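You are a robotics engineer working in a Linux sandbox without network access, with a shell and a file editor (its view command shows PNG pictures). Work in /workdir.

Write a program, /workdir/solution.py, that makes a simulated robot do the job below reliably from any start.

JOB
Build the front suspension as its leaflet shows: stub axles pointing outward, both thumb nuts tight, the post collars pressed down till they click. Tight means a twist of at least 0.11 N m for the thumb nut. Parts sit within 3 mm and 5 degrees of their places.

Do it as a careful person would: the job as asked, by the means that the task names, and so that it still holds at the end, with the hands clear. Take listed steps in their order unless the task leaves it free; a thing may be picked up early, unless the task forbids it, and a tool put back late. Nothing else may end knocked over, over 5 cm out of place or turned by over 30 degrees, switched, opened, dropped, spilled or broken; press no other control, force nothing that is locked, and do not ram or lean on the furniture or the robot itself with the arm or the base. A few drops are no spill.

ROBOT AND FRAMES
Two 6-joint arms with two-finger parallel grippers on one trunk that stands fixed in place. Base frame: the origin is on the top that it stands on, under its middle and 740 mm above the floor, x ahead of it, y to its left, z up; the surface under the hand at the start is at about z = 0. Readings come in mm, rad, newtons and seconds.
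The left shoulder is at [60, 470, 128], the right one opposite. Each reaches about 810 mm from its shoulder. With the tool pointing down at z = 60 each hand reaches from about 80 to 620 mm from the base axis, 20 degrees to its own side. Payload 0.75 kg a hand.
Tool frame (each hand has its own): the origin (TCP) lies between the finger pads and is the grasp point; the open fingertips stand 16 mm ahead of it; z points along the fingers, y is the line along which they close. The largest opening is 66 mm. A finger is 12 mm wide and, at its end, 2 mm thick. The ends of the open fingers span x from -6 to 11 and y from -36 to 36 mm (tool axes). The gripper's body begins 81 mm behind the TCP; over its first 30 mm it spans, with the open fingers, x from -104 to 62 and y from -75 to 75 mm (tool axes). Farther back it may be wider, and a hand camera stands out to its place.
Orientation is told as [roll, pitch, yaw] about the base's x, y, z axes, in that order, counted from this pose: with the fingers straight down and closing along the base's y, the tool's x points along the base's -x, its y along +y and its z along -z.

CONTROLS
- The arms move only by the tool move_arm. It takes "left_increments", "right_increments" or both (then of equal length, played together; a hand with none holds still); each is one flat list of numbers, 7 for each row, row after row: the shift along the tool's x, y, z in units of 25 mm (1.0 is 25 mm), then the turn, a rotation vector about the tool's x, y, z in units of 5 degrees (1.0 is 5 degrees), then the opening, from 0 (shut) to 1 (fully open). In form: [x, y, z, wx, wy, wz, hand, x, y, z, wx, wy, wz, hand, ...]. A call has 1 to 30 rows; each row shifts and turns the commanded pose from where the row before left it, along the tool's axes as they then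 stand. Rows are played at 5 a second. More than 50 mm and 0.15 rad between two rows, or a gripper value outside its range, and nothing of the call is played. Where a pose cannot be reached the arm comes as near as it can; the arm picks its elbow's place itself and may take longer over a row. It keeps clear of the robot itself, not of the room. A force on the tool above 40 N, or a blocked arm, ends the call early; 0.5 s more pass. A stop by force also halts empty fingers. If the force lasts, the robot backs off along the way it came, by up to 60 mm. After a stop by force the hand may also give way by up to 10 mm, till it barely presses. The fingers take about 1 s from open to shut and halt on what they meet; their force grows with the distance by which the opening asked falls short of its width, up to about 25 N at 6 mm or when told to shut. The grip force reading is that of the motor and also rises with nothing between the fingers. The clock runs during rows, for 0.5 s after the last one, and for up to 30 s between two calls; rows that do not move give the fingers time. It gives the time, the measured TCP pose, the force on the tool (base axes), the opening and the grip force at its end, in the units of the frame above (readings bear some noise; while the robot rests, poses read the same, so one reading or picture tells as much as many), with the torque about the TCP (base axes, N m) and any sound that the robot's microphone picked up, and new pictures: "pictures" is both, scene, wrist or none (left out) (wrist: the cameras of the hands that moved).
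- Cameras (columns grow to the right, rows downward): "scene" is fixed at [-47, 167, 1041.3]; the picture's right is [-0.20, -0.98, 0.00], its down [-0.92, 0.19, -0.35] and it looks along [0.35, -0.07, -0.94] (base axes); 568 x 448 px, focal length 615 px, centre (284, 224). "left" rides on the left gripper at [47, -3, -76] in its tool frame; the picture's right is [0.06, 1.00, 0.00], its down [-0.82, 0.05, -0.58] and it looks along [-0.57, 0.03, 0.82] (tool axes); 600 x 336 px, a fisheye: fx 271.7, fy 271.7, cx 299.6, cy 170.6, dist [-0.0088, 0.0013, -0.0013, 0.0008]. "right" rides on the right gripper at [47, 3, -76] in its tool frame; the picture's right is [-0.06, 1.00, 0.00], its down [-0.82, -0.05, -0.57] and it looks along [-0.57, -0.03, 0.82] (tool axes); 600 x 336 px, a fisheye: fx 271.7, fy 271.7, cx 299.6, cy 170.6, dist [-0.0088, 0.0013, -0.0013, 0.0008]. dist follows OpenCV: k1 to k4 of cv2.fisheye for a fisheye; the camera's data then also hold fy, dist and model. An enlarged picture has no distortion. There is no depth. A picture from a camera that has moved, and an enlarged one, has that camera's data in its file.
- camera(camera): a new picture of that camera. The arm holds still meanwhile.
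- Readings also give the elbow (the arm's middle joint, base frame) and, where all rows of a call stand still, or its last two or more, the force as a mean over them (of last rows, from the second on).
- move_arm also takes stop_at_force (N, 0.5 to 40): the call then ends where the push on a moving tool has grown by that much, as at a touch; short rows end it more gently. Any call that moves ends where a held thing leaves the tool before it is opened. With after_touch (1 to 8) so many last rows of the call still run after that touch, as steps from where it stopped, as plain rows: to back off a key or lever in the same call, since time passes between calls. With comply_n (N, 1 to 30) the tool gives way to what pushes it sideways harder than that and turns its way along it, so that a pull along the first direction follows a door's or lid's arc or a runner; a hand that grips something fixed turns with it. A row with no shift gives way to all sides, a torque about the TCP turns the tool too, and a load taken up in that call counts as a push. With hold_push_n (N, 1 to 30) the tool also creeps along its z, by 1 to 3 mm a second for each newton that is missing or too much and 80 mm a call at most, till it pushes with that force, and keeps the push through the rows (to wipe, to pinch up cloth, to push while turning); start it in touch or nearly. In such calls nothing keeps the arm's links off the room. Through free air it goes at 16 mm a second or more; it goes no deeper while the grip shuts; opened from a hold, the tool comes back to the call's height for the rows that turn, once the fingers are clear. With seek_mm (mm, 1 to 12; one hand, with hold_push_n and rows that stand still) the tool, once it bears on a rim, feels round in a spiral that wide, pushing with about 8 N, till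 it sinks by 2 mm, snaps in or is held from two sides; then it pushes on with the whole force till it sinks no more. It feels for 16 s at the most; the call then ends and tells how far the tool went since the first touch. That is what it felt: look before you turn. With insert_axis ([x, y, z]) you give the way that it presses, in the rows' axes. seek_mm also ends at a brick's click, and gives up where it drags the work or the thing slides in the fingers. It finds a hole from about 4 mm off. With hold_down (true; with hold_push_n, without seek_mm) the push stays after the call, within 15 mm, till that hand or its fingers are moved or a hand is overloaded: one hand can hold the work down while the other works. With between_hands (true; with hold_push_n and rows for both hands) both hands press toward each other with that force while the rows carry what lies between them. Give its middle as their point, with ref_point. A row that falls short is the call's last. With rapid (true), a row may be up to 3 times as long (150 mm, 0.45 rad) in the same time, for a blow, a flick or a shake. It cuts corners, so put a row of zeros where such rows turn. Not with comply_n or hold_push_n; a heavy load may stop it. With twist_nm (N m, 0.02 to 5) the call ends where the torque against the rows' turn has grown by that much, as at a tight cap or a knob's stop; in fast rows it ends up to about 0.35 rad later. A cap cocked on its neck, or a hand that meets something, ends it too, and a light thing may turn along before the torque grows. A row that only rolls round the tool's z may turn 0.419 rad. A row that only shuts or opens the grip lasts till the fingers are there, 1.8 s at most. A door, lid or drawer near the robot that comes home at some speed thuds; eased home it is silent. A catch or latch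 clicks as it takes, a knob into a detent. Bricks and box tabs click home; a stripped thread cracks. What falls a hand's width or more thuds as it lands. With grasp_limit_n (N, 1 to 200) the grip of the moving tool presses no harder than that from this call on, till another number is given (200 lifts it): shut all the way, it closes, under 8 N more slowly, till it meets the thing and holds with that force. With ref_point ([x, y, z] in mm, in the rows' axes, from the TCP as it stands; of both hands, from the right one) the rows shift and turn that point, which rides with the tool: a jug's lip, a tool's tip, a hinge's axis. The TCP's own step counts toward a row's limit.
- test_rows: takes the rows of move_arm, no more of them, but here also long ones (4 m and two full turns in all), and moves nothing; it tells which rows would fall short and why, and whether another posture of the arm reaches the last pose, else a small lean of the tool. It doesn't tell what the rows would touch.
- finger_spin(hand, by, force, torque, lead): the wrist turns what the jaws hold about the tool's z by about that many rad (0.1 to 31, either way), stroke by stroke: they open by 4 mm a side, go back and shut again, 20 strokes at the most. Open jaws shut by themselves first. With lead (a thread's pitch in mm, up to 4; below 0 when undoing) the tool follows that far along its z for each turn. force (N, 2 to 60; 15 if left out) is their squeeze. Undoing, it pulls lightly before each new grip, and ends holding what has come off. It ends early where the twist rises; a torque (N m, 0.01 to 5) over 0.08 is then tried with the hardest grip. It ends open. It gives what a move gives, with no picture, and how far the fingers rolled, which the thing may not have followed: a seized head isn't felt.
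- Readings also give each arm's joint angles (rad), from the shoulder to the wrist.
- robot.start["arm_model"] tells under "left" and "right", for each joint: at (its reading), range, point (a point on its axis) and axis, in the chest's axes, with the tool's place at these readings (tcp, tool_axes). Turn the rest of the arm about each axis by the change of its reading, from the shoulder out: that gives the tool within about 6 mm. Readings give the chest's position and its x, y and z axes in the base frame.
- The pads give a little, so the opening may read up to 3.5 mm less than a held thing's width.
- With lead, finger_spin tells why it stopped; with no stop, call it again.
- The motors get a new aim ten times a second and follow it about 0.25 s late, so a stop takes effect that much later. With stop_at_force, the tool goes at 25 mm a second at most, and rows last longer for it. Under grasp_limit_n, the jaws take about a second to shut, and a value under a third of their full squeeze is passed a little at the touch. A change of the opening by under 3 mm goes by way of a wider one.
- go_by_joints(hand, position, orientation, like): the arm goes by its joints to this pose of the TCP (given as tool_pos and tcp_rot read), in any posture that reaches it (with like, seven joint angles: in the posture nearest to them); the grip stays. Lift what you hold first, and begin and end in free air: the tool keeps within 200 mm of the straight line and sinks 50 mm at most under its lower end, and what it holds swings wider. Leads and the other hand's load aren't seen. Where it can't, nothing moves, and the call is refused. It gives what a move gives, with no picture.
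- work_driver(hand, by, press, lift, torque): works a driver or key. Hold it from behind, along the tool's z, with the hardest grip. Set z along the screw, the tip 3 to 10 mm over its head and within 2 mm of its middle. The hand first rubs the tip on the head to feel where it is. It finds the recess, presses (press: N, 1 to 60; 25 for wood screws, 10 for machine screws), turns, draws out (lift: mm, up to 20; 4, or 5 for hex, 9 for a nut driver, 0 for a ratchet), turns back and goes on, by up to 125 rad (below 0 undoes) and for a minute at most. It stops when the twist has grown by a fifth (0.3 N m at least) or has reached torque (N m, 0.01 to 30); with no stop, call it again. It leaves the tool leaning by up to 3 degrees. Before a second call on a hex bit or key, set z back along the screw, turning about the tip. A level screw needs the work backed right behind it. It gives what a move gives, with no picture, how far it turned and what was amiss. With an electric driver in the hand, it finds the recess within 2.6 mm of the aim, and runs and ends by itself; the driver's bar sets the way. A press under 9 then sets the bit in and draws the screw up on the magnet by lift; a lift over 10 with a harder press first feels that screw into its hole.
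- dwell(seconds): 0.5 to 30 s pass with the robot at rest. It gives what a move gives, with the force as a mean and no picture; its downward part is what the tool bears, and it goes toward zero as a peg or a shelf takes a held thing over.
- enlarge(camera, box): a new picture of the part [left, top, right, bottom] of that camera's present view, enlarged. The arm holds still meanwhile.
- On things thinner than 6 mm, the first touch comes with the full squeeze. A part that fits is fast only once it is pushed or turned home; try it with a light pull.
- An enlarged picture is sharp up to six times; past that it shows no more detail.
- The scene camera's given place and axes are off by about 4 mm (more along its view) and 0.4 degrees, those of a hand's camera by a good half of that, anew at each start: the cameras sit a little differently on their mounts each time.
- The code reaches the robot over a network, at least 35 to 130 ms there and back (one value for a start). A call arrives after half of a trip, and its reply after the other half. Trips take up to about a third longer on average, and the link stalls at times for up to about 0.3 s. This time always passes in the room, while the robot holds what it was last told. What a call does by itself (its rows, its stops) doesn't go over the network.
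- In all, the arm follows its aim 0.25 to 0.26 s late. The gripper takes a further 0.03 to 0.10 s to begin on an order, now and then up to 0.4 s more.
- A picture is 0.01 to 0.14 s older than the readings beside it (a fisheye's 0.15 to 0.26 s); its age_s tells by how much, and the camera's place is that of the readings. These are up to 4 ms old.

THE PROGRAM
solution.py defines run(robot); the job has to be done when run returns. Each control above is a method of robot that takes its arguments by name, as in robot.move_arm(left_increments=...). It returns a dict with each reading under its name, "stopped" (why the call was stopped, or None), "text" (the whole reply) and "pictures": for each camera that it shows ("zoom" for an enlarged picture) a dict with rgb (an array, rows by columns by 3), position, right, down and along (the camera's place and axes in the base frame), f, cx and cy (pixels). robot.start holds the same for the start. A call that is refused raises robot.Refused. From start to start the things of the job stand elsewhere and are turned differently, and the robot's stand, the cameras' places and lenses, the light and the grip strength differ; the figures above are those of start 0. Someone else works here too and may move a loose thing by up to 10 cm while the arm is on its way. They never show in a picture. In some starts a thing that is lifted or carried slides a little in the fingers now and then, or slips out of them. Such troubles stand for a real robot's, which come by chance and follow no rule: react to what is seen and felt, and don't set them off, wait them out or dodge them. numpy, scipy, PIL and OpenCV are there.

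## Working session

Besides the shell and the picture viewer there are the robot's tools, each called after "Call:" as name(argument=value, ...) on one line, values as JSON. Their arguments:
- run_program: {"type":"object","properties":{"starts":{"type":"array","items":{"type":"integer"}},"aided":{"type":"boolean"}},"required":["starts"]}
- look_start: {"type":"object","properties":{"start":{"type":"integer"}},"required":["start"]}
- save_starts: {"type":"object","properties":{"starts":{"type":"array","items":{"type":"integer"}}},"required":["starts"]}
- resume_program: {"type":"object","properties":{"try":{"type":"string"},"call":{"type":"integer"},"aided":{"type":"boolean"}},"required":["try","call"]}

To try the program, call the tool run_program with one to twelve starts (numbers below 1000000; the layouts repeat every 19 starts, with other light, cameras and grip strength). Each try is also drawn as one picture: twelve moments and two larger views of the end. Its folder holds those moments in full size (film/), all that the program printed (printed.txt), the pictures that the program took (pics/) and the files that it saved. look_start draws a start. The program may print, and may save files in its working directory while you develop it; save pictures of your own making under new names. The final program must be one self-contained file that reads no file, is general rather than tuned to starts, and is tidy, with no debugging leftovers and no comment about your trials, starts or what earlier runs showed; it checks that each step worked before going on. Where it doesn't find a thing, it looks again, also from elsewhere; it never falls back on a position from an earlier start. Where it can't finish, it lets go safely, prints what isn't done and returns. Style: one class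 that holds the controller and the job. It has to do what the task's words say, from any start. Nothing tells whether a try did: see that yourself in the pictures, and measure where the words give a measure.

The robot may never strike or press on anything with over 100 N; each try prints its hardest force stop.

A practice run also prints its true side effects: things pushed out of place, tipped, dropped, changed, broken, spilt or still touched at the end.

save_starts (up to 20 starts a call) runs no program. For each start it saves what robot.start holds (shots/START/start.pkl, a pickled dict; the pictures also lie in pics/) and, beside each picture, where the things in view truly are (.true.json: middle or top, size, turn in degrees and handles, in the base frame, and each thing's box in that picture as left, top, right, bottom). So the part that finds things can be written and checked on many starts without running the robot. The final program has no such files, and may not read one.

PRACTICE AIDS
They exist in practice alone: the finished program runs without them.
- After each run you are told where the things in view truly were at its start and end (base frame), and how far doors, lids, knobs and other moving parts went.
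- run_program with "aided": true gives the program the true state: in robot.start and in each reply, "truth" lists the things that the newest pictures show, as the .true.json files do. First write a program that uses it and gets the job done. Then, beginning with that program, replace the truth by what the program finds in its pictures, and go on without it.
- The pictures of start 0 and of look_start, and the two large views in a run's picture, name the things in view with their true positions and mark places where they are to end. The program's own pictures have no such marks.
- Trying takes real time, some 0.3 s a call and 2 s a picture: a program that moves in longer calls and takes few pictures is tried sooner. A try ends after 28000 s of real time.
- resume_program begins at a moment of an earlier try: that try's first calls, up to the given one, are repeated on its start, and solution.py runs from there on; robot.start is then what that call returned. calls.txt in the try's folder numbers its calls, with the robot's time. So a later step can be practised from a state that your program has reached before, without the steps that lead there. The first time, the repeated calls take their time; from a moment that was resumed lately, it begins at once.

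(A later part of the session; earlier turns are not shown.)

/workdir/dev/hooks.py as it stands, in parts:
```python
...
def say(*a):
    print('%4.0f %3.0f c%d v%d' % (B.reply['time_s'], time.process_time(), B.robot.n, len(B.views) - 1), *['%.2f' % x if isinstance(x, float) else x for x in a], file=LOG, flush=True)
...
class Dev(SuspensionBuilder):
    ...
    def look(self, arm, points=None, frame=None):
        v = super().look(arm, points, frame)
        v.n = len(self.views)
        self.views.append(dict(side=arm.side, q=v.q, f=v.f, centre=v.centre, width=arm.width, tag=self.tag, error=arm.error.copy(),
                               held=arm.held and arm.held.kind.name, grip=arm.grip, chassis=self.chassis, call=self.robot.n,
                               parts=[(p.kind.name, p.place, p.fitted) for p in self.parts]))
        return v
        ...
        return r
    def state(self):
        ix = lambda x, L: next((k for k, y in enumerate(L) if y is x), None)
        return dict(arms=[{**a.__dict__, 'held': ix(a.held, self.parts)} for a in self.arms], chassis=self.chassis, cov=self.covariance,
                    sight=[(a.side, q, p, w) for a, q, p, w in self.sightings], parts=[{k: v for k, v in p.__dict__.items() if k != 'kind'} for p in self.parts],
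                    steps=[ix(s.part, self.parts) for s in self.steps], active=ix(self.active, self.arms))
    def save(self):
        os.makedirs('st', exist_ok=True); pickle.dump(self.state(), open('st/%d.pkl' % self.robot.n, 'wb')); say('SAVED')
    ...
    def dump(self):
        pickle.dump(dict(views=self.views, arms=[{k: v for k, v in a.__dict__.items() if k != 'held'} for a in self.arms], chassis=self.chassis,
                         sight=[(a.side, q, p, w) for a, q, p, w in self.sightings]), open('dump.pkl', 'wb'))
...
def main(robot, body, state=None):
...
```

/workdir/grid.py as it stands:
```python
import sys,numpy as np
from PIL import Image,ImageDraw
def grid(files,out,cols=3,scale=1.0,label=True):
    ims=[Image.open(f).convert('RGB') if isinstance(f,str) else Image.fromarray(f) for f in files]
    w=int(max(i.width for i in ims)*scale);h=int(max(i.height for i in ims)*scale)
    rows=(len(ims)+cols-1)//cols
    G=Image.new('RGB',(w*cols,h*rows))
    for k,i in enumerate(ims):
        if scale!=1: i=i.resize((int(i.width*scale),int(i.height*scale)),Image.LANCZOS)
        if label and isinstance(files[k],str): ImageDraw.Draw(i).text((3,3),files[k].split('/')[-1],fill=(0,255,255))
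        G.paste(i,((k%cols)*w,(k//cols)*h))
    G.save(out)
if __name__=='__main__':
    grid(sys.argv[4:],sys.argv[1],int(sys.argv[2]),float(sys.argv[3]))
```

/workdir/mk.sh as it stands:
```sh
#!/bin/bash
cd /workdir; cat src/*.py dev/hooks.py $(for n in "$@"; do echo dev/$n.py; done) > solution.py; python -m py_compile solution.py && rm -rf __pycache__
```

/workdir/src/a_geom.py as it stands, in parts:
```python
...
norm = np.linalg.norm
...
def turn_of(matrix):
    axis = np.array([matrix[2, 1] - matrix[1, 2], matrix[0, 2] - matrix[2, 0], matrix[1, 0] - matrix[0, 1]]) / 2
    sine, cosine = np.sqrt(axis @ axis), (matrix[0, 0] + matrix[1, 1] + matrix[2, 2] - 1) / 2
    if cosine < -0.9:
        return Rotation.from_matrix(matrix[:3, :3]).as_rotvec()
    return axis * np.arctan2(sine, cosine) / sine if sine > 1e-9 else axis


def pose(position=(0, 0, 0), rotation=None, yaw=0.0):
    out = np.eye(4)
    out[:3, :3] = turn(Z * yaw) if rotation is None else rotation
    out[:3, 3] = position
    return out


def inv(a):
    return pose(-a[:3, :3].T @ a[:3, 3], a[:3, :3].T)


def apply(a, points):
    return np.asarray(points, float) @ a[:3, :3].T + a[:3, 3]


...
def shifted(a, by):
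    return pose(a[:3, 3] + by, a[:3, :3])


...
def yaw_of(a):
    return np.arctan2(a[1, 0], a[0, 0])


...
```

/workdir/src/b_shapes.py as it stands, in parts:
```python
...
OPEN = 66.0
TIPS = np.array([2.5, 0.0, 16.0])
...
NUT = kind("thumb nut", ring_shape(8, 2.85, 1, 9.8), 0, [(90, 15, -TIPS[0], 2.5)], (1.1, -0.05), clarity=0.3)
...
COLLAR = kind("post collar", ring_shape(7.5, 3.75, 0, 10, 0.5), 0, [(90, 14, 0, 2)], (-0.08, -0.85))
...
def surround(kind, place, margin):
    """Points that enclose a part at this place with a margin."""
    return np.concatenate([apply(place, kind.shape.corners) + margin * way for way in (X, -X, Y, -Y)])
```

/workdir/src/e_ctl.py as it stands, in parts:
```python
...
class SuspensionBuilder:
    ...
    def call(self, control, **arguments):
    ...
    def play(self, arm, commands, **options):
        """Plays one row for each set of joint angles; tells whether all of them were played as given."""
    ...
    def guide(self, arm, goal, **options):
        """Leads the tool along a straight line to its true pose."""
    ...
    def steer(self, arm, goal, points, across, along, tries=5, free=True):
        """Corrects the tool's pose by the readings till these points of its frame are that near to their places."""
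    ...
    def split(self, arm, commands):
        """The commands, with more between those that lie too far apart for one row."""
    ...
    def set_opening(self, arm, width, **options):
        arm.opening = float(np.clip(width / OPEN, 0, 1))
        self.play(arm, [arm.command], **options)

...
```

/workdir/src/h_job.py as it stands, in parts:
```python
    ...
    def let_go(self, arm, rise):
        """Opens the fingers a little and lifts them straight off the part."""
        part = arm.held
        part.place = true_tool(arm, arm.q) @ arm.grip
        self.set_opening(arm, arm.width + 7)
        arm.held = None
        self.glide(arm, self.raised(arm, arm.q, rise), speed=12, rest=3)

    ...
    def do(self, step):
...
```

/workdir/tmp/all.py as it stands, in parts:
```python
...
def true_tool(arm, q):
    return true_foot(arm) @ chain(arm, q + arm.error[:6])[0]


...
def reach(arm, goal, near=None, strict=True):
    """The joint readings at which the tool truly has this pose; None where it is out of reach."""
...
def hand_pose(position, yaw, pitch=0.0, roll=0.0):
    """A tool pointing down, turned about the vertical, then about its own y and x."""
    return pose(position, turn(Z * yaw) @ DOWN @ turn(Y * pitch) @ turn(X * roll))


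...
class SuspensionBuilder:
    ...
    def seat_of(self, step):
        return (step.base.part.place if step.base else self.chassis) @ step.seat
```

```bash
cd /workdir && python - <<'E'
p='dev/hooks.py'; s=open(p).read()
s=s.replace("""    def state(self):""","""    moves = []
    def glide(self, arm, waypoints, **o):
        rec = dict(side=arm.side, q0=arm.q.copy(), c0=arm.command.copy(), band=arm.band.copy(), goal=np.array(waypoints[-1]) if len(waypoints) else None, o=o, n=self.robot.n + 1, tag=self.tag, held=bool(arm.held))
        r = super().glide(arm, waypoints, **o)
        self.moves.append({**rec, 'q1': arm.q.copy(), 'c1': arm.command.copy(), 'F': self.reply[arm.side + '_force']})
        return r
    def state(self):""")
s=s.replace("pickle.dump(dict(views=self.views,","pickle.dump(dict(moves=self.moves, views=self.views,")
open(p,'w').write(s)
E
cat > dev/x_nut2.py <<'E'
def body(b):
    arm = b.arms[0]; step = b.steps[11]; seat = b.seat_of(step); E5 = np.eye(6)[5]
    def show(tag):
        t = true_tool(arm, arm.q)
        say(tag, 'pos', apply(inv(seat) @ t, arm.grip[:3, 3]), 'q5 %.3f' % arm.q[5], 'lag', ((arm.q - arm.command) * 1000).round(), 'T', b.reply['left_torque'][2], arm.width, b.reply['left_gripper_force'])
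    def roll(by, n, **o):
        b.play(arm, [arm.command + E5 * by * k / n for k in range(1, n + 1)] + [arm.command + E5 * by] * 2, **o)
    def ease():
        b.play(arm, [np.r_[(arm.q - arm.band.mean(0))[:5], arm.command[5]]] * 2)
    def upright_at(height):
        t = true_tool(arm, arm.q); return hand_pose(apply(seat, (0, 0, 18.5 + height)), yaw_of(t) + np.pi)
    sense = -1
    show('start'); say(arm.band * 1000)
    b.guide(arm, shifted(true_tool(arm, arm.q), -4 * Z), speed=3, rest=2, free=False); show('pushed')
    b.set_opening(arm, 0, grasp_limit_n=12); show('light'); h = 4.5
    for stroke in range(11):
        n = 0
        while sense * arm.command[5] < 2.0:
            roll(sense * 1.4, 10); show('turn')
            if (arm.q - arm.command)[5] > 0.01: n += 1; break
        if n: break
        ease(); b.set_opening(arm, 28); show('open')
        b.guide(arm, upright_at(h + 8), speed=6, rest=2); show('up')
        b.glide(arm, [np.r_[arm.q[:5], 2.1]], rest=2); show('back')
        b.look(arm, surround(NUT, seat @ pose(Z * 4), 10))
        b.guide(arm, upright_at(h + 1), speed=4, rest=2); b.steer(arm, upright_at(h + 0.5), np.zeros((1, 3)), 1.2, 1.0, tries=2); show('down'); b.save()
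        ease(); b.set_opening(arm, 0); show('shut'); h = max(0.5, h - 0.55)
    b.save()
    for k in range(3): roll(sense * 0.1, 2); show('more')
    b.look(arm, surround(NUT, seat @ pose(Z * 4), 10)); b.save()
def run(robot): main(robot, body, '/workdir/runs/015_start35/st/328.pkl')
E
./mk.sh x_nut2
```

```text
(no output)
```

Call:
resume_program(try="015_start35", call=328)

```text
start 35: the program ran to its end; ended at 690 s after 60 calls; force stops 0; side effects: fs nut1 is still touched; picture: runs/017_start35/film.png
truly, at the start (base frame, mm): riser block middle [206.0, 287.0, 4.0], turned -76.0 degrees; lower wishbone middle [1.0, 191.0, 23.0], turned -138.0 degrees; left steering block middle [230.0, 382.0, 9.0], turned -46.0 degrees; kingpin spring middle [357.0, 27.0, 6.0], turned 178.0 degrees; upper wishbone middle [118.0, 224.0, 4.0], turned 56.0 degrees; riser block middle [197.0, -184.0, 4.0], turned 3.0 degrees; lower wishbone middle [111.0, -167.0, 23.0], turned 139.0 degrees; right steering block middle [422.0, -262.0, 9.0], turned 113.0 degrees; kingpin spring middle [301.0, -81.0, 6.0], turned -81.0 degrees; upper wishbone middle [257.0, -282.0, 4.0], turned -80.0 degrees; cross brace middle [299.0, -157.0, 4.0], turned 109.0 degrees; foam bumper middle [256.0, 193.0, 11.0], turned -95.0 degrees; bumper plate middle [362.0, -135.0, 4.0], turned 104.0 degrees; thumb nut middle [67.0, 31.0, 6.0], turned -64.0 degrees; post collar middle [165.0, 95.0, 5.0], turned -70.0 degrees; thumb nut middle [99.0, -76.0, 6.0], turned -41.0 degrees
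truly, at the end (base frame, mm): riser block middle [267.0, -14.0, 27.0], turned -90.0 degrees; lower wishbone middle [267.0, -43.0, 53.0], turned -90.0 degrees; left steering block middle [279.0, 100.0, 46.0], turned -88.0 degrees; kingpin spring middle [266.0, 92.0, 57.0], turned -112.0 degrees; upper wishbone middle [267.0, 63.0, 69.0], turned 90.0 degrees; riser block middle [267.0, 34.0, 27.0], turned -90.0 degrees; lower wishbone middle [267.0, 63.0, 53.0], turned 90.0 degrees; right steering block middle [279.0, -80.0, 46.0], turned -91.0 degrees; kingpin spring middle [267.0, -73.0, 57.0], turned 14.0 degrees; upper wishbone middle [267.0, -43.0, 69.0], turned -90.0 degrees; cross brace middle [283.0, 10.0, 78.0], turned 90.0 degrees; foam bumper middle [256.0, 193.0, 11.0], turned -95.0 degrees; bumper plate middle [362.0, -135.0, 4.0], turned 104.0 degrees; thumb nut middle [67.0, 31.0, 6.0], turned -64.0 degrees; post collar middle [165.0, 95.0, 5.0], turned -70.0 degrees; thumb nut middle [283.0, 34.0, 90.0], turned 21.0 degrees
wall 143 cpu 2
```

```bash
cd /workdir && cat runs/017_start35/log.txt | sed 's/  */ /g' | cut -c1-200
```

```text
 572 1 c328 v-1 start pos [-0.02 0.21 7.55] q5 0.055 lag [ -3. -18. -1. -1. 0. -9.] T 0.00 14.60 33.00
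 572 1 c328 v-1 [[ -3.27 -17.13 0.9 -4.99 -7.71 -7.94]
 [ -0.12 20.81 14.93 2.74 -2.81 0.44]]
 574 1 c329 v-1 pushed pos [ 0.18 -0.44 5.45] q5 0.055 lag [ -3. -15. -10. -1. 7. -8.] T -0.05 14.60 33.10
 575 1 c330 v-1 light pos [ 0.26 -0.48 5.24] q5 0.052 lag [ -4. -16. -7. 1. 4. -11.] T -0.03 15.00 14.30
 578 1 c331 v-1 turn pos [-0.47 -0.49 4.22] q5 -1.338 lag [ -4. -17. -2. 2. -2. -0.] T 0.00 15.00 12.90
 581 1 c332 v-1 turn pos [-0.5 0.09 3.94] q5 -2.730 lag [ -3. -15. -3. -0. -1. 7.] T 0.03 15.00 12.80
 583 1 c334 v-1 open pos [-0.73 0.31 4.24] q5 -2.737 lag [-2. 2. 6. -0. -2. -0.] T 0.01 28.00 0.00
 584 1 c335 v-1 up pos [ 0.29 -0.26 13.86] q5 -2.739 lag [-2. 22. 9. 3. -4. -4.] T 0.01 28.00 0.00
 594 1 c337 v-1 back pos [ 2.77 -0.57 17.85] q5 2.103 lag [-4. 18. 1. 0. 0. -5.] T -0.02 28.00 0.10
 599 1 c341 v0 down pos [0.39 0.95 4.39] q5 2.104 lag [-4. 3. 0. 1. -3. -8.] T -0.03 28.00 0.00
 599 1 c341 v0 SAVED
 601 1 c343 v0 shut pos [0.57 1.16 4.8 ] q5 2.110 lag [-3. 2. 5. -1. -2. -2.] T -0.02 15.20 9.50
 604 1 c344 v0 turn pos [ 1.26 -0.51 5.07] q5 0.712 lag [-3. 3. 1. -0. -4. -0.] T 0.06 15.00 10.00
 607 1 c345 v0 turn pos [-0.34 -1.19 4.84] q5 -0.687 lag [-2. 3. 3. 3. -5. 1.] T 0.04 15.00 10.00
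 610 1 c346 v0 turn pos [-1.35 0.09 4.76] q5 -2.084 lag [-1. 2. 5. 1. -2. 4.] T 0.04 15.00 9.30
 612 1 c348 v0 open pos [-1.59 -0.08 4.86] q5 -2.093 lag [-2. 4. 2. -0. -0. -4.] T 0.01 28.20 0.00
 614 1 c349 v0 up pos [ 0.13 0.35 11.87] q5 -2.089 lag [-3. 21. 14. 3. -8. -4.] T 0.03 28.20 0.10
 622 1 c351 v0 back pos [ 1.99 0.28 16.77] q5 2.102 lag [-2. 17. 3. -3. 1. -5.] T -0.01 28.20 0.10
 627 1 c355 v1 down pos [-0.25 0.44 4.07] q5 2.102 lag [-1. 6. 8. 1. -2. 0.] T 0.06 28.20 0.00
 627 1 c355 v1 SAVED
 630 1 c357 v1 shut pos [-0.06 0.2 4.26] q5 2.101 lag [-4. 2. 4. -1. -3. -1.] T 0.00 15.00 10.10
 633 1 c358 v1 turn pos [0. 0.03 4.16] q5 0.705 lag [-4. 3. 4. 0. -1. 3.] T -0.02 15.00 10.10
 636 1 c359 v1 turn pos [-0.1 -0.11 3.97] q5 -0.693 lag [-3. 2. 5. -3. -3. 5.] T 0.02 15.00 10.00
 639 1 c360 v1 turn pos [-0.23 0.07 3.96] q5 -2.092 lag [-4. 2. 5. -1. -4. 6.] T 0.04 15.00 9.70
 640 1 c362 v1 open pos [-0.68 -0.14 3.95] q5 -2.102 lag [-3. 3. 4. 1. -1. -4.] T 0.01 28.20 0.00
 642 1 c363 v1 up pos [-0.53 0.63 8.9 ] q5 -2.101 lag [-6. 27. 8. 4. -0. -9.] T 0.02 28.20 0.00
 651 1 c365 v1 back pos [ 0.54 -0.6 13.43] q5 2.101 lag [-4. 16. 5. 2. -4. -7.] T 0.00 28.20 0.10
 654 1 c368 v2 down pos [ 0.2 -0.05 4.85] q5 2.101 lag [ -2. -14. 1. -3. -4. -4.] T 0.00 28.20 0.10
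 654 1 c368 v2 SAVED
 656 1 c370 v2 shut pos [0.09 0.05 5.25] q5 2.102 lag [-3. 2. 4. -1. -1. -3.] T 0.02 15.00 10.10
 659 1 c371 v2 turn pos [ 0.25 -0.22 5.05] q5 0.708 lag [-3. 3. 3. -0. 1. 2.] T 0.02 15.00 9.10
 662 1 c372 v2 turn pos [ 0.01 -0.5 4.85] q5 -0.691 lag [-4. 2. 5. -1. -2. 4.] T 0.05 15.00 9.40
 665 1 c373 v2 turn pos [-0.31 -0.2 4.85] q5 -2.094 lag [-4. 2. 6. -0. -2. 1.] T 0.04 15.00 10.20
 667 2 c375 v2 open pos [-0.51 -0.4 4.94] q5 -2.093 lag [-2. 3. 4. -1. -1. 2.] T 0.00 28.20 0.10
 669 2 c376 v2 up pos [0.19 0.64 8.79] q5 -2.093 lag [-4. 22. 14. 0. -9. -3.] T 0.01 28.20 0.00
 677 2 c378 v2 back pos [ 1.15 -0.4 12.64] q5 2.103 lag [-3. 17. 6. -2. -6. -4.] T -0.03 28.20 0.10
 680 2 c381 v3 down pos [-0.03 0.08 3.95] q5 2.102 lag [ -1. -13. -1. -3. -2. 2.] T 0.00 28.20 0.00
 680 2 c381 v3 SAVED
 683 2 c383 v3 shut pos [-0.02 0.32 4.07] q5 2.104 lag [-2. 3. 2. -3. -1. 4.] T 0.04 15.00 9.30
 686 2 c384 v3 turn pos [0.12 0.15 3.97] q5 0.714 lag [-3. 4. 1. -0. 2. 14.] T 0.03 15.00 9.90
 686 2 c384 v3 SAVED
 688 2 c385 v3 more pos [0.16 0.08 3.86] q5 0.607 lag [-3. 2. 5. -2. -4. 7.] T 0.00 15.00 9.00
 689 2 c386 v3 more pos [0.18 0.16 3.87] q5 0.514 lag [-2. 1. 6. -4. -4. 14.] T 0.06 15.00 9.80
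 690 2 c387 v3 more pos [0.13 0.12 3.87] q5 0.408 lag [-3. 2. 5. -2. -3. 8.] T 0.01 15.00 10.20
 690 2 c388 v4 SAVED
```

```bash
cd /workdir && cat > dev/x_nut2.py <<'E'
def body(b):
    arm = b.arms[0]; step = b.steps[11]; seat = b.seat_of(step); E5 = np.eye(6)[5]
    def show(tag):
        t = true_tool(arm, arm.q)
        say(tag, 'pos', apply(inv(seat) @ t, arm.grip[:3, 3]), 'q5 %.3f' % arm.q[5], 'lag', ((arm.q - arm.command) * 1000).round(), 'T', b.reply['left_torque'][2], arm.width, b.reply['left_gripper_force'], round(1000 * (b.reply['left_joint angles'][6] - arm.command[5])))
    def roll(by, n, **o):
        b.play(arm, [arm.command + E5 * by * k / n for k in range(1, n + 1)] + [arm.command + E5 * by] * 2, **o)
    def ease():
        b.play(arm, [np.r_[(arm.q - arm.band.mean(0))[:5], arm.command[5]]] * 2)
    def upright_at(height):
        t = true_tool(arm, arm.q); return hand_pose(apply(seat, (0, 0, 18.5 + height)), yaw_of(t) + np.pi)
    sense = -1
    for stroke in range(8):
        n = 0
        while sense * arm.command[5] < 1.9:
            roll(sense * 0.84, 6); show('turn')
            if b.reply['left_torque'][2] > 0.1: n += 1
            if n > 1: break
        if n > 1: break
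        b.set_opening(arm, 28)
        roll(2.1 - arm.command[5], 30); show('back')
        b.look(arm, surround(NUT, seat @ pose(Z * 4), 10))
        b.steer(arm, upright_at(3.5), np.zeros((1, 3)), 1.5, 1.5, tries=2); b.save()
        ease(); b.set_opening(arm, 0); show('shut')
    b.save()
    for k in range(3): roll(sense * 0.1, 2); show('more')
    b.look(arm, surround(NUT, seat @ pose(Z * 4), 10)); b.save()
def run(robot): main(robot, body, '/workdir/runs/017_start35/st/388.pkl')
E
./mk.sh x_nut2
```

```text
(no output)
```

Call:
resume_program(try="017_start35", call=388)

```text
start 35: the program ran to its end; ended at 878 s after 95 calls; force stops 0; side effects: fs nut1 is still touched; picture: runs/018_start35/film.png
truly, at the start (base frame, mm): riser block middle [206.0, 287.0, 4.0], turned -76.0 degrees; lower wishbone middle [1.0, 191.0, 23.0], turned -138.0 degrees; left steering block middle [230.0, 382.0, 9.0], turned -46.0 degrees; kingpin spring middle [357.0, 27.0, 6.0], turned 178.0 degrees; upper wishbone middle [118.0, 224.0, 4.0], turned 56.0 degrees; riser block middle [197.0, -184.0, 4.0], turned 3.0 degrees; lower wishbone middle [111.0, -167.0, 23.0], turned 139.0 degrees; right steering block middle [422.0, -262.0, 9.0], turned 113.0 degrees; kingpin spring middle [301.0, -81.0, 6.0], turned -81.0 degrees; upper wishbone middle [257.0, -282.0, 4.0], turned -80.0 degrees; cross brace middle [299.0, -157.0, 4.0], turned 109.0 degrees; foam bumper middle [256.0, 193.0, 11.0], turned -95.0 degrees; bumper plate middle [362.0, -135.0, 4.0], turned 104.0 degrees; thumb nut middle [67.0, 31.0, 6.0], turned -64.0 degrees; post collar middle [165.0, 95.0, 5.0], turned -70.0 degrees; thumb nut middle [99.0, -76.0, 6.0], turned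 -41.0 degrees
truly, at the end (base frame, mm): riser block middle [267.0, -14.0, 27.0], turned -90.0 degrees; lower wishbone middle [267.0, -43.0, 54.0], turned -90.0 degrees; left steering block middle [278.0, 100.0, 47.0], turned -87.0 degrees; kingpin spring middle [266.0, 92.0, 59.0], turned -111.0 degrees; upper wishbone middle [267.0, 63.0, 70.0], turned 90.0 degrees; riser block middle [267.0, 34.0, 27.0], turned -90.0 degrees; lower wishbone middle [267.0, 63.0, 53.0], turned 90.0 degrees; right steering block middle [278.0, -81.0, 48.0], turned -91.0 degrees; kingpin spring middle [266.0, -73.0, 59.0], turned 14.0 degrees; upper wishbone middle [267.0, -43.0, 70.0], turned -90.0 degrees; cross brace middle [283.0, 10.0, 78.0], turned 90.0 degrees; foam bumper middle [256.0, 193.0, 11.0], turned -95.0 degrees; bumper plate middle [362.0, -135.0, 4.0], turned 104.0 degrees; thumb nut middle [67.0, 31.0, 6.0], turned -64.0 degrees; post collar middle [165.0, 95.0, 5.0], turned -70.0 degrees; thumb nut middle [283.0, 34.0, 87.0], turned -86.0 degrees
wall 523 cpu 3
```

```bash
cd /workdir && cat runs/018_start35/log.txt | sed 's/  */ /g' | cut -c1-200
```

```text
 692 1 c389 v-1 turn pos [-0.05 0.04 4.16] q5 -0.428 lag [-4. 1. 5. 0. -2. 12.] T 0.05 15.00 10.30 12
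 695 1 c390 v-1 turn pos [-0.08 0.02 4.16] q5 -1.276 lag [-4. 2. 4. -2. -3. 4.] T 0.01 15.00 9.90 6
 697 1 c391 v-1 turn pos [-0.18 0.07 4.17] q5 -2.107 lag [-3. 3. 3. -3. -2. 13.] T 0.06 15.00 10.00 13
 705 1 c394 v-1 back pos [0.04 0.81 3.57] q5 2.095 lag [-4. 2. 6. -0. -4. -5.] T -0.05 28.20 0.00 -4
 705 1 c395 v0 SAVED
 708 1 c397 v0 shut pos [0.63 1.25 3.69] q5 2.103 lag [-4. 4. 1. -2. -0. 3.] T 0.00 15.00 10.00 3
 710 1 c398 v0 turn pos [1.64 0.27 4.07] q5 1.276 lag [-4. 4. -0. -3. -3. 16.] T 0.05 15.00 9.60 16
 712 1 c399 v0 turn pos [ 1.05 -0.98 3.83] q5 0.430 lag [-3. 3. 3. -2. -9. 10.] T 0.00 15.00 9.60 9
 714 1 c400 v0 turn pos [-0.13 -1.46 3.81] q5 -0.411 lag [ -2. 2. 4. 1. -10. 9.] T 0.02 15.00 10.40 8
 717 1 c401 v0 turn pos [-0.96 -0.97 3.71] q5 -1.254 lag [-2. 2. 4. 3. -8. 6.] T -0.02 15.00 10.30 5
 719 1 c402 v0 turn pos [-1.6 0.03 3.43] q5 -2.090 lag [-2. 1. 6. 3. -6. 10.] T 0.08 15.00 9.70 11
 727 1 c405 v0 back pos [0.29 0.91 3.78] q5 2.099 lag [-2. 2. 4. -4. -4. -1.] T -0.02 28.20 0.00 -2
 727 1 c406 v1 SAVED
 730 1 c408 v1 shut pos [0.49 0.91 3.88] q5 2.104 lag [-3. 3. 3. -1. -4. 4.] T 0.01 15.00 9.60 5
 732 1 c409 v1 turn pos [0.99 0.17 3.86] q5 1.269 lag [-3. 3. 2. -1. -6. 9.] T 0.05 15.00 10.40 11
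 734 1 c410 v1 turn pos [ 0.64 -0.78 3.93] q5 0.423 lag [-3. 2. 4. 1. -9. 3.] T -0.01 15.00 10.40 4
 737 1 c411 v1 turn pos [-0.1 -1.04 3.92] q5 -0.412 lag [ -2. 2. 5. 2. -10. 8.] T 0.03 15.00 10.30 6
 739 1 c412 v1 turn pos [-0.72 -0.56 3.63] q5 -1.255 lag [-3. 2. 6. 4. -9. 5.] T 0.03 15.00 10.40 5
 741 1 c413 v1 turn pos [-0.93 0.12 3.64] q5 -2.089 lag [-2. 1. 6. 2. -7. 11.] T 0.02 15.00 10.40 11
 750 1 c416 v1 back pos [0.32 1.74 3.8 ] q5 2.102 lag [-3. 1. 7. -3. -4. 2.] T 0.04 28.20 0.00 3
 750 1 c417 v2 SAVED
 753 1 c419 v2 shut pos [0.95 1.73 4. ] q5 2.102 lag [-3. 3. 3. -3. -4. 2.] T -0.01 15.00 9.60 3
 755 1 c420 v2 turn pos [1.74 0.52 3.77] q5 1.271 lag [ -4. 2. 4. -1. -11. 11.] T 0.00 15.00 10.20 11
 757 2 c421 v2 turn pos [ 0.72 -0.44 3.95] q5 0.430 lag [-1. 4. 2. -2. -8. 10.] T 0.07 15.00 9.70 9
 759 2 c422 v2 turn pos [ 0.16 -0.61 3.84] q5 -0.418 lag [-2. 3. 3. 0. -9. 2.] T 0.04 15.00 9.80 3
 762 2 c423 v2 turn pos [-0.32 -0.33 3.85] q5 -1.253 lag [-1. 3. 3. 0. -8. 7.] T 0.04 15.00 10.10 9
 764 2 c424 v2 turn pos [-0.49 -0.02 3.84] q5 -2.094 lag [ -2. 2. 5. 2. -10. 6.] T 0.05 15.00 9.70 6
 772 2 c427 v2 back pos [0.67 2.7 4.54] q5 2.102 lag [-2. 2. 3. -6. 0. 2.] T -0.02 28.20 0.00 1
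 774 2 c429 v3 SAVED
 776 2 c431 v3 shut pos [0.63 1.09 5.89] q5 2.104 lag [-3. 4. 2. -2. -1. 5.] T 0.02 15.00 10.10 6
 778 2 c432 v3 turn pos [1.05 0.23 6.07] q5 1.269 lag [-2. 3. 2. -2. -4. 10.] T 0.08 15.00 9.70 10
 781 2 c433 v3 turn pos [ 0.79 -0.6 6.14] q5 0.429 lag [-2. 3. 3. 1. -7. 10.] T 0.05 15.00 9.50 10
 783 2 c434 v3 turn pos [ 0.22 -0.86 5.73] q5 -0.417 lag [-3. 3. 4. 3. -7. 4.] T 0.05 15.00 8.90 6
 785 2 c435 v3 turn pos [-0.46 -0.57 5.63] q5 -1.256 lag [-2. 3. 4. 3. -6. 6.] T 0.04 15.00 9.90 6
 787 2 c436 v3 turn pos [-0.79 0.09 5.85] q5 -2.096 lag [-2. 3. 4. 2. -4. 6.] T 0.01 15.00 9.80 7
 796 2 c439 v3 back pos [0.78 1.26 5.98] q5 2.102 lag [-2. 2. 6. -3. -5. 2.] T -0.02 28.20 0.10 1
 796 2 c440 v4 SAVED
 799 2 c442 v4 shut pos [0.76 1.57 6.39] q5 2.103 lag [-3. 2. 4. -3. -2. 3.] T 0.00 15.00 9.70 3
 801 2 c443 v4 turn pos [1.37 0.4 6.27] q5 1.266 lag [-3. 3. 3. -3. -6. 6.] T 0.06 15.00 9.30 5
 803 2 c444 v4 turn pos [ 0.45 -0.41 6.54] q5 0.426 lag [-3. 3. 2. 2. -4. 6.] T 0.01 15.00 9.90 6
 805 2 c445 v4 turn pos [ 0.22 -0.48 5.83] q5 -0.415 lag [-3. 2. 6. 3. -8. 5.] T 0.05 15.00 9.80 6
 808 2 c446 v4 turn pos [0.94 0.87 5.58] q5 -1.251 lag [-4. 2. 7. -4. -6. 9.] T 0.05 15.00 9.80 7
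 810 2 c447 v4 turn pos [ 7.12 -0.35 7.08] q5 -2.086 lag [-10. 2. 2. -12. -19. 14.] T 0.06 11.00 15.20 13
 818 2 c450 v4 back pos [0.65 0.62 7.07] q5 2.100 lag [-3. 3. 0. -2. -1. 0.] T -0.04 27.80 0.10 1
 820 2 c452 v5 SAVED
 823 2 c454 v5 shut pos [0.09 0.69 5.47] q5 2.101 lag [-3. 1. 4. -4. -0. 5.] T 0.02 15.00 10.10 5
 825 2 c455 v5 turn pos [0.04 0.28 5.56] q5 1.265 lag [-3. 1. 3. -2. 1. 9.] T 0.05 15.40 11.00 9
 827 2 c456 v5 turn pos [0.12 0.11 5.67] q5 0.429 lag [-3. 1. 3. -3. 1. 13.] T 0.12 15.00 9.40 13
 830 2 c457 v5 turn pos [-0.01 -0.79 5.65] q5 -0.414 lag [-3. 1. 2. -2. -1. 10.] T 0.05 15.20 9.60 9
 832 2 c458 v5 turn pos [-1.03 -1.06 5.62] q5 -1.255 lag [-3. 1. 2. 1. -2. 9.] T 0.06 15.20 10.20 9
 834 2 c459 v5 turn pos [-1.05 -0.13 5.46] q5 -2.096 lag [-3. 3. 0. -2. 3. 8.] T -0.03 15.00 9.90 8
 842 2 c462 v5 back pos [ 0.52 -0.08 5.65] q5 2.102 lag [-3. 0. 4. -4. -5. 2.] T -0.01 28.20 0.10 1
 842 2 c463 v6 SAVED
 845 2 c465 v6 shut pos [-0.35 -0.26 5.84] q5 2.101 lag [-2. 4. 1. -1. 2. 1.] T 0.05 15.00 9.70 1
 847 2 c466 v6 turn pos [-5.86 -1.04 5.19] q5 1.276 lag [ 7. 4. 3. 4. 8. 16.] T 0.06 13.30 9.50 16
 850 2 c467 v6 turn pos [-8.05 6.36 5.19] q5 0.434 lag [ 4. -2. 14. 2. 32. 14.] T 0.00 2.40 13.80 15
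 851 2 c468 v6 STOP move_arm stopped in row 4 (left hand): the held thing left the tool; the commanded pose is now the measured one []
 851 2 c468 v6 turn pos [-6.49 8.77 5.47] q5 0.149 lag [0. 0. 0. 0. 0. 0.] T -0.04 0.00 25.90 1
 853 3 c469 v6 turn pos [-6.43 9.3 5.69] q5 -0.688 lag [-0. -1. 1. -2. 1. 2.] T 0.00 0.00 25.60 3
 856 3 c470 v6 turn pos [-7.28 8.36 5.86] q5 -1.529 lag [ 1. -2. 1. 0. -3. 2.] T -0.03 0.00 25.80 2
 858 3 c471 v6 turn pos [-5.79 12.41 5.69] q5 -2.365 lag [-5. -2. 4. -2. 6. 6.] T 0.03 0.00 25.20 6
 868 3 c474 v6 back pos [-19.5 1.25 7.12] q5 2.089 lag [ 21. -6. 4. 24. -12. -11.] T -0.19 28.30 0.40 -11
 871 3 c477 v7 SAVED
 874 3 c479 v7 shut pos [-0.51 -0.74 4.83] q5 2.077 lag [-1. 4. 1. -1. -4. -0.] T -0.05 15.40 9.50 0
 874 3 c479 v7 SAVED
 875 3 c480 v7 more pos [-0.58 -0.64 5.24] q5 1.980 lag [-0. 4. -0. -1. -1. 3.] T 0.05 15.40 10.30 4
 876 3 c481 v7 more pos [-1.11 -0.98 5.23] q5 1.884 lag [ 2. 3. 2. -2. -4. 6.] T 0.03 15.40 9.90 6
 878 3 c482 v7 more pos [-1.75 -1.18 5.52] q5 1.780 lag [ 2. 4. -1. 0. 0. 3.] T 0.02 15.00 10.10 3
 878 3 c483 v8 SAVED
```

```bash
cd /workdir && cat > dev/x_nut2.py <<'E'
def body(b):
    arm = b.arms[0]; step = b.steps[11]; seat = b.seat_of(step); E5 = np.eye(6)[5]
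    def show(tag):
        t = true_tool(arm, arm.q)
        say(tag, 'pos', apply(inv(seat) @ t, arm.grip[:3, 3]), 'q5 %.3f' % arm.q[5], 'lag', ((arm.q - arm.command) * 1000).round(), 'T', b.reply['left_torque'][2], arm.width, b.reply['left_gripper_force'])
        return norm(apply(inv(seat) @ t, arm.grip[:3, 3])[:2])
    def roll(by, n, **o):
        b.play(arm, [arm.command + E5 * by * k / n for k in range(1, n + 1)] + [arm.command + E5 * by] * 1, **o)
    def ease():
        b.play(arm, [np.r_[(arm.q - arm.band.mean(0))[:5], arm.command[5]]] * 2)
    sense = -1
    ease(); b.set_opening(arm, 0, grasp_limit_n=200); show('shut')
    roll(sense * 1.4, 10); show('turn')
    while sense * arm.command[5] < 2.8:
        roll(sense * 0.14, 2)
        if show('turn') > 3: break
        if (arm.q - arm.command)[5] > 0.016: b.look(arm, surround(NUT, seat, 6))
    r = b.call('dwell', seconds=2); say(r['text'].replace('\n', ' | ')[:500])
    b.save()
def run(robot): main(robot, body, '/workdir/runs/018_start35/st/440.pkl')
E
./mk.sh x_nut2
```

```text
(no output)
```

Call:
resume_program(try="018_start35", call=440)

```text
start 35: the program ran to its end; ended at 818 s after 19 calls; force stops 0; side effects: fs nut1 is still touched; picture: runs/019_start35/film.png
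truly, at the start (base frame, mm): riser block middle [206.0, 287.0, 4.0], turned -76.0 degrees; lower wishbone middle [1.0, 191.0, 23.0], turned -138.0 degrees; left steering block middle [230.0, 382.0, 9.0], turned -46.0 degrees; kingpin spring middle [357.0, 27.0, 6.0], turned 178.0 degrees; upper wishbone middle [118.0, 224.0, 4.0], turned 56.0 degrees; riser block middle [197.0, -184.0, 4.0], turned 3.0 degrees; lower wishbone middle [111.0, -167.0, 23.0], turned 139.0 degrees; right steering block middle [422.0, -262.0, 9.0], turned 113.0 degrees; kingpin spring middle [301.0, -81.0, 6.0], turned -81.0 degrees; upper wishbone middle [257.0, -282.0, 4.0], turned -80.0 degrees; cross brace middle [299.0, -157.0, 4.0], turned 109.0 degrees; foam bumper middle [256.0, 193.0, 11.0], turned -95.0 degrees; bumper plate middle [362.0, -135.0, 4.0], turned 104.0 degrees; thumb nut middle [67.0, 31.0, 6.0], turned -64.0 degrees; post collar middle [165.0, 95.0, 5.0], turned -70.0 degrees; thumb nut middle [99.0, -76.0, 6.0], turned -41.0 degrees
truly, at the end (base frame, mm): riser block middle [267.0, -14.0, 27.0], turned -90.0 degrees; lower wishbone middle [267.0, -43.0, 53.0], turned -90.0 degrees; left steering block middle [278.0, 101.0, 47.0], turned -87.0 degrees; kingpin spring middle [266.0, 92.0, 59.0], turned -111.0 degrees; upper wishbone middle [267.0, 63.0, 70.0], turned 90.0 degrees; riser block middle [267.0, 34.0, 27.0], turned -90.0 degrees; lower wishbone middle [267.0, 63.0, 53.0], turned 90.0 degrees; right steering block middle [278.0, -80.0, 47.0], turned -91.0 degrees; kingpin spring middle [266.0, -73.0, 59.0], turned 14.0 degrees; upper wishbone middle [267.0, -43.0, 70.0], turned -90.0 degrees; cross brace middle [283.0, 10.0, 78.0], turned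 90.0 degrees; foam bumper middle [256.0, 193.0, 11.0], turned -95.0 degrees; bumper plate middle [362.0, -135.0, 4.0], turned 104.0 degrees; thumb nut middle [67.0, 31.0, 6.0], turned -64.0 degrees; post collar middle [165.0, 95.0, 5.0], turned -70.0 degrees; thumb nut middle [283.0, 34.0, 87.0], turned -125.0 degrees
wall 206 cpu 1
```

```bash
cd /workdir && cat runs/019_start35/log.txt | sed 's/  */ /g' | cut -c1-600; cat runs/019_start35/printed.txt
```

```text
 798 1 c442 v-1 shut pos [0.68 1.16 6.28] q5 2.104 lag [-2. 3. 4. -4. -2. 4.] T -0.05 14.60 32.70
 801 1 c443 v-1 turn pos [ 1.15 -0.42 5.95] q5 0.715 lag [-3. 3. 3. -1. -7. 15.] T 0.11 14.60 33.40
 802 1 c444 v-1 turn pos [ 0.93 -0.59 5.93] q5 0.570 lag [-3. 3. 5. -0. -9. 10.] T 0.12 14.60 32.80
 803 1 c445 v-1 turn pos [ 0.87 -0.74 5.93] q5 0.429 lag [-3. 3. 4. 2. -8. 9.] T 0.09 14.60 32.40
 804 1 c446 v-1 turn pos [ 0.78 -0.88 5.93] q5 0.291 lag [-2. 3. 4. 0. -9. 11.] T 0.17 14.60 32.90
 805 1 c447 v-1 turn pos [ 0.51 -0.93 5.92] q5 0.154 lag [-3. 2. 5. 2. -9. 14.] T 0.18 14.60 32.80
 806 1 c448 v-1 turn pos [ 0.54 -0.71 5.94] q5 0.018 lag [-2. 3. 5. -2. -8. 18.] T 0.16 14.60 32.80
 808 1 c450 v0 turn pos [ 0.27 -0.55 5.93] q5 -0.126 lag [-2. 2. 6. -0. -9. 14.] T 0.16 14.60 32.90
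 809 1 c451 v0 turn pos [ 0.25 -0.32 5.95] q5 -0.266 lag [-1. 2. 5. -2. -7. 14.] T 0.09 14.60 33.00
 810 1 c452 v0 turn pos [-0.1 0.2 6.06] q5 -0.405 lag [-1. 2. 6. -3. -4. 15.] T 0.08 14.60 33.40
 811 1 c453 v0 turn pos [-0.09 0.53 5.97] q5 -0.539 lag [-2. 3. 4. -1. -1. 21.] T 0.21 14.60 32.90
 813 1 c455 v1 turn pos [0.08 1.48 6. ] q5 -0.682 lag [-3. 2. 6. -4. 0. 18.] T 0.23 14.60 33.20
 814 1 c457 v2 turn pos [0.7 2.12 6.03] q5 -0.827 lag [-5. 3. 4. -3. 4. 13.] T 0.04 14.40 32.90
 815 1 c458 v2 turn pos [1.7 2.95 5.65] q5 -0.966 lag [-6. 2. 7. -6. 1. 14.] T 0.15 14.10 33.20
 818 1 c459 v2 time_s: 817.6 | left_tool_pos: [282.4, 33.7, 109.4] | left_tcp_rot: [0.005, -0.035, -2.054] | left_force: [-0.4, 2.0, -0.5] | left_mean force: [0.4, 1.67, 0.59] | left_torque: [0.13, 0.05, 0.07] | left_grip_width: 14.1 | left_gripper_force: 33.2 | left_joint angles: [1.089, 0.476, 0.0, 1.288, 0.024, 1.353, -0.969] | left_elbow: [147.9, 300.8, 366.9] | right_tool_pos: [333.8, -396.8, 202.9] | right_tcp_rot: [-0.023, -0.015, 0.332] | right_force: [0.2, -0.3, 0.0] | right_mean force: [-0.08, -0.02,
 818 1 c459 v2 SAVED
wall 206 cpu 1
```

```bash
cd /workdir && cat > dev/x_nut2.py <<'E'
def body(b):
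    arm = b.arms[0]; step = b.steps[11]; seat = b.seat_of(step); E5 = np.eye(6)[5]
    def show(tag):
        t = true_tool(arm, arm.q)
        say(tag, 'pos', apply(inv(seat) @ t, arm.grip[:3, 3]), 'q5 %.3f' % arm.q[5], 'lag', ((arm.q - arm.command) * 1000).round(), 'T', b.reply['left_torque'][2], arm.width, b.reply['left_gripper_force'])
        return norm(apply(inv(seat) @ t, arm.grip[:3, 3])[:2])
    def roll(by, n, **o):
        return b.play(arm, [arm.command + E5 * by * k / n for k in range(1, n + 1)] + [arm.command + E5 * by] * 1, **o)
    def ease():
        b.play(arm, [np.r_[(arm.q - arm.band.mean(0))[:5], arm.command[5]]] * 2)
    sense = -1
    ease(); b.set_opening(arm, 0, grasp_limit_n=200); show('shut'); b.look(arm, surround(NUT, seat, 6))
    for tw in (0.02, 0.04, 0.06, 0.08, 0.1, 0.12, 0.14, 0.16, 0.18, 0.2, 0.23, 0.26, 0.3):
        done = roll(sense * 0.5, 20, twist_nm=tw)
        if show('tw %.2f' % tw) > 3: break
        b.look(arm, surround(NUT, seat, 6))
    b.save()
def run(robot): main(robot, body, '/workdir/runs/018_start35/st/440.pkl')
E
./mk.sh x_nut2
```

```text
(no output)
```

Call:
resume_program(try="018_start35", call=440)

```text
start 35: the program ran to its end; ended at 851 s after 24 calls; force stops 0; side effects: fs nut1 is still touched; picture: runs/020_start35/film.png
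truly, at the start (base frame, mm): riser block middle [206.0, 287.0, 4.0], turned -76.0 degrees; lower wishbone middle [1.0, 191.0, 23.0], turned -138.0 degrees; left steering block middle [230.0, 382.0, 9.0], turned -46.0 degrees; kingpin spring middle [357.0, 27.0, 6.0], turned 178.0 degrees; upper wishbone middle [118.0, 224.0, 4.0], turned 56.0 degrees; riser block middle [197.0, -184.0, 4.0], turned 3.0 degrees; lower wishbone middle [111.0, -167.0, 23.0], turned 139.0 degrees; right steering block middle [422.0, -262.0, 9.0], turned 113.0 degrees; kingpin spring middle [301.0, -81.0, 6.0], turned -81.0 degrees; upper wishbone middle [257.0, -282.0, 4.0], turned -80.0 degrees; cross brace middle [299.0, -157.0, 4.0], turned 109.0 degrees; foam bumper middle [256.0, 193.0, 11.0], turned -95.0 degrees; bumper plate middle [362.0, -135.0, 4.0], turned 104.0 degrees; thumb nut middle [67.0, 31.0, 6.0], turned -64.0 degrees; post collar middle [165.0, 95.0, 5.0], turned -70.0 degrees; thumb nut middle [99.0, -76.0, 6.0], turned -41.0 degrees
truly, at the end (base frame, mm): riser block middle [267.0, -14.0, 27.0], turned -90.0 degrees; lower wishbone middle [267.0, -43.0, 53.0], turned -90.0 degrees; left steering block middle [278.0, 101.0, 47.0], turned -87.0 degrees; kingpin spring middle [266.0, 92.0, 59.0], turned -111.0 degrees; upper wishbone middle [267.0, 63.0, 70.0], turned 90.0 degrees; riser block middle [267.0, 34.0, 27.0], turned -90.0 degrees; lower wishbone middle [267.0, 63.0, 53.0], turned 90.0 degrees; right steering block middle [278.0, -80.0, 47.0], turned -91.0 degrees; kingpin spring middle [267.0, -73.0, 59.0], turned 14.0 degrees; upper wishbone middle [267.0, -43.0, 70.0], turned -90.0 degrees; cross brace middle [283.0, 10.0, 78.0], turned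 90.0 degrees; foam bumper middle [256.0, 193.0, 11.0], turned -95.0 degrees; bumper plate middle [362.0, -135.0, 4.0], turned 104.0 degrees; thumb nut middle [67.0, 31.0, 6.0], turned -64.0 degrees; post collar middle [165.0, 95.0, 5.0], turned -70.0 degrees; thumb nut middle [283.0, 34.0, 87.0], turned -126.0 degrees
wall 179 cpu 2
```

```bash
cd /workdir && cat runs/020_start35/log.txt | sed 's/  */ /g' | cut -c1-300; python grid.py tmp/g.png 4 0.5 $(ls runs/020_start35/pics/*zoom.png | tail -12)
```

```text
 798 1 c442 v-1 shut pos [0.57 1.05 6.17] q5 2.103 lag [-2. 2. 4. -3. -3. 3.] T -0.03 14.60 33.00
 801 1 c444 v0 STOP move_arm stopped in row 5 (left hand): the torque grew by the amount asked; the commanded pose is now the measured one []
 801 1 c444 v0 tw 0.02 pos [0.6 1.04 6.18] q5 2.001 lag [0. 0. 0. 0. 0. 0.] T -0.03 14.60 33.00
 808 1 c446 v1 tw 0.04 pos [1.01 0.5 6.07] q5 1.508 lag [-1. 1. -1. 1. -1. 7.] T 0.07 14.60 32.80
 813 1 c448 v2 tw 0.06 pos [1.09 0.09 6.06] q5 1.011 lag [-0. -1. 1. 1. -5. 10.] T 0.07 14.60 33.30
 821 1 c450 v3 tw 0.08 pos [ 0.76 -0.58 6.04] q5 0.519 lag [ 1. 0. 0. 1. -5. 18.] T 0.05 14.60 33.40
 828 1 c452 v4 STOP move_arm stopped in row 17 (left hand): the torque grew by the amount asked; the commanded pose is now the measured one []
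 828 1 c452 v4 tw 0.10 pos [ 0.61 -0.96 5.95] q5 0.133 lag [0. 0. 0. 0. 0. 0.] T -0.10 14.60 32.30
 829 1 c454 v5 STOP move_arm stopped in row 3 (left hand): the torque grew by the amount asked; the commanded pose is now the measured one []
 829 1 c454 v5 tw 0.12 pos [ 0.58 -0.98 5.94] q5 0.115 lag [0. 0. 0. 0. 0. 0.] T -0.08 14.60 33.40
 831 1 c456 v6 STOP move_arm stopped in row 4 (left hand): the torque grew by the amount asked; the commanded pose is now the measured one []
 831 1 c456 v6 tw 0.14 pos [ 0.58 -0.98 5.94] q5 0.071 lag [0. 0. 0. 0. 0. 0.] T -0.10 14.60 32.70
 833 1 c458 v7 STOP move_arm stopped in row 5 (left hand): the torque grew by the amount asked; the commanded pose is now the measured one []
 833 1 c458 v7 tw 0.16 pos [ 0.44 -1.1 5.94] q5 -0.013 lag [0. 0. 0. 0. 0. 0.] T -0.04 14.60 32.80
 839 1 c460 v8 tw 0.18 pos [-0.07 -1.39 6.02] q5 -0.504 lag [-1. -0. 0. 3. -0. 9.] T 0.12 14.60 33.60
 845 1 c462 v9 tw 0.20 pos [-1.14 -1.98 5.9 ] q5 -1.003 lag [ 1. -0. 0. 4. -1. 10.] T 0.07 14.60 32.30
 851 2 c464 v10 tw 0.23 pos [-3.04 -1.95 5.58] q5 -1.493 lag [ 5. -2. 5. 3. -3. 20.] T 0.14 14.60 33.00
 851 2 c464 v10 SAVED
```

View /workdir/tmp/g.png

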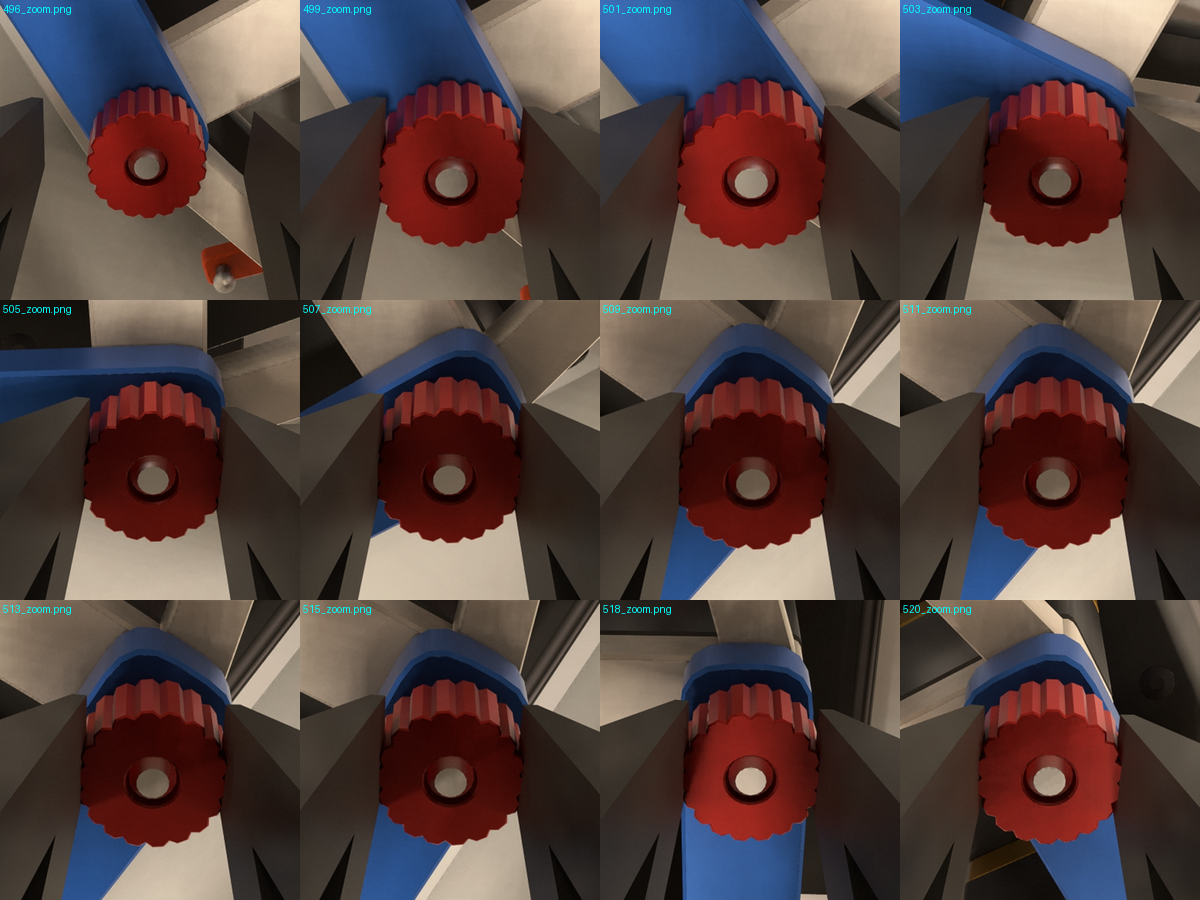

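```bash
cd /workdir && ls runs | tail -8 && cat src/h_job.py | wc -l
```

```text
014_start35
014_start36
015_start35
016_start35
017_start35
018_start35
019_start35
020_start35
153
```

```bash
cd /workdir && python - <<'E'
p='dev/hooks.py'; s=open(p).read()
s=s.replace("'F': self.reply[arm.side + '_force']}","'F': self.reply[arm.side + '_force'], 'T': self.reply[arm.side + '_torque']}")
open(p,'w').write(s)
E
cat > dev/x_col.py <<'E'
def body(b):
    arm = b.arms[0]; step = b.steps[11]; part = arm.held
    b.play(arm, [arm.command], grasp_limit_n=200)
    b.let_go(arm, 110); part.place, part.fitted, step.part = b.seat_of(step), True, part
    for step in b.steps[13:16]:
        b.do(step); b.save()
    arm = b.active; seat = b.seat_of(step)
    def show(tag):
        t = true_tool(arm, arm.q); r = b.reply
        say(tag, 'tips', apply(inv(seat) @ t, TIPS), 'tilt', np.degrees(turn_of(t @ inv(tool))), 'lag', ((arm.q - arm.command) * 1000).round(), 'F', r[arm.side + '_mean force'], arm.width)
    t = true_tool(arm, arm.q); tool = hand_pose((0, 0, 0), yaw_of(t) + np.pi); tool = shifted(tool, seat[:3, 3] + Z * 10 - apply(tool, TIPS))
    arm.opening = 9.5 / OPEN
    b.guide(arm, shifted(tool, Z * 20), speed=8, rest=3); b.steer(arm, shifted(tool, Z * 18), TIPS[None], 0.6, 1.5); show('over'); b.save()
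    b.look(arm, surround(COLLAR, seat, 12))
    b.guide(arm, shifted(tool, Z * 2), speed=4, rest=3, free=False); show('near')
    b.look(arm, surround(COLLAR, seat, 12)); base = arm.command.copy(); rec = []
    for d in range(3, 31, 3):
        q = reach(arm, shifted(tool, Z * (2 - d)), arm.q, strict=False) - reach(arm, shifted(tool, Z * 2), arm.q, strict=False)
        b.play(arm, [base + q] * 3); show('push %d' % d); rec.append((arm.q.copy(), arm.command.copy(), b.reply[arm.side + '_mean force'], b.reply[arm.side + '_torque']))
        if 'click' in b.reply['text'] or d % 9 == 0: b.look(arm, surround(COLLAR, seat, 12))
        if 'click' in b.reply['text']: say(b.reply['text'].split('\n')[-3:], [k for k in b.reply if not k.startswith(('left', 'right'))]); break
    pickle.dump(rec, open('push.pkl', 'wb'))
    b.play(arm, [base] * 3); show('back')
    b.guide(arm, shifted(tool, Z * 20), speed=8, rest=3); b.look(arm, surround(COLLAR, seat, 12)); b.save()
def run(robot): main(robot, body, '/workdir/runs/018_start35/st/440.pkl')
E
./mk.sh x_col
```

```text
(no output)
```

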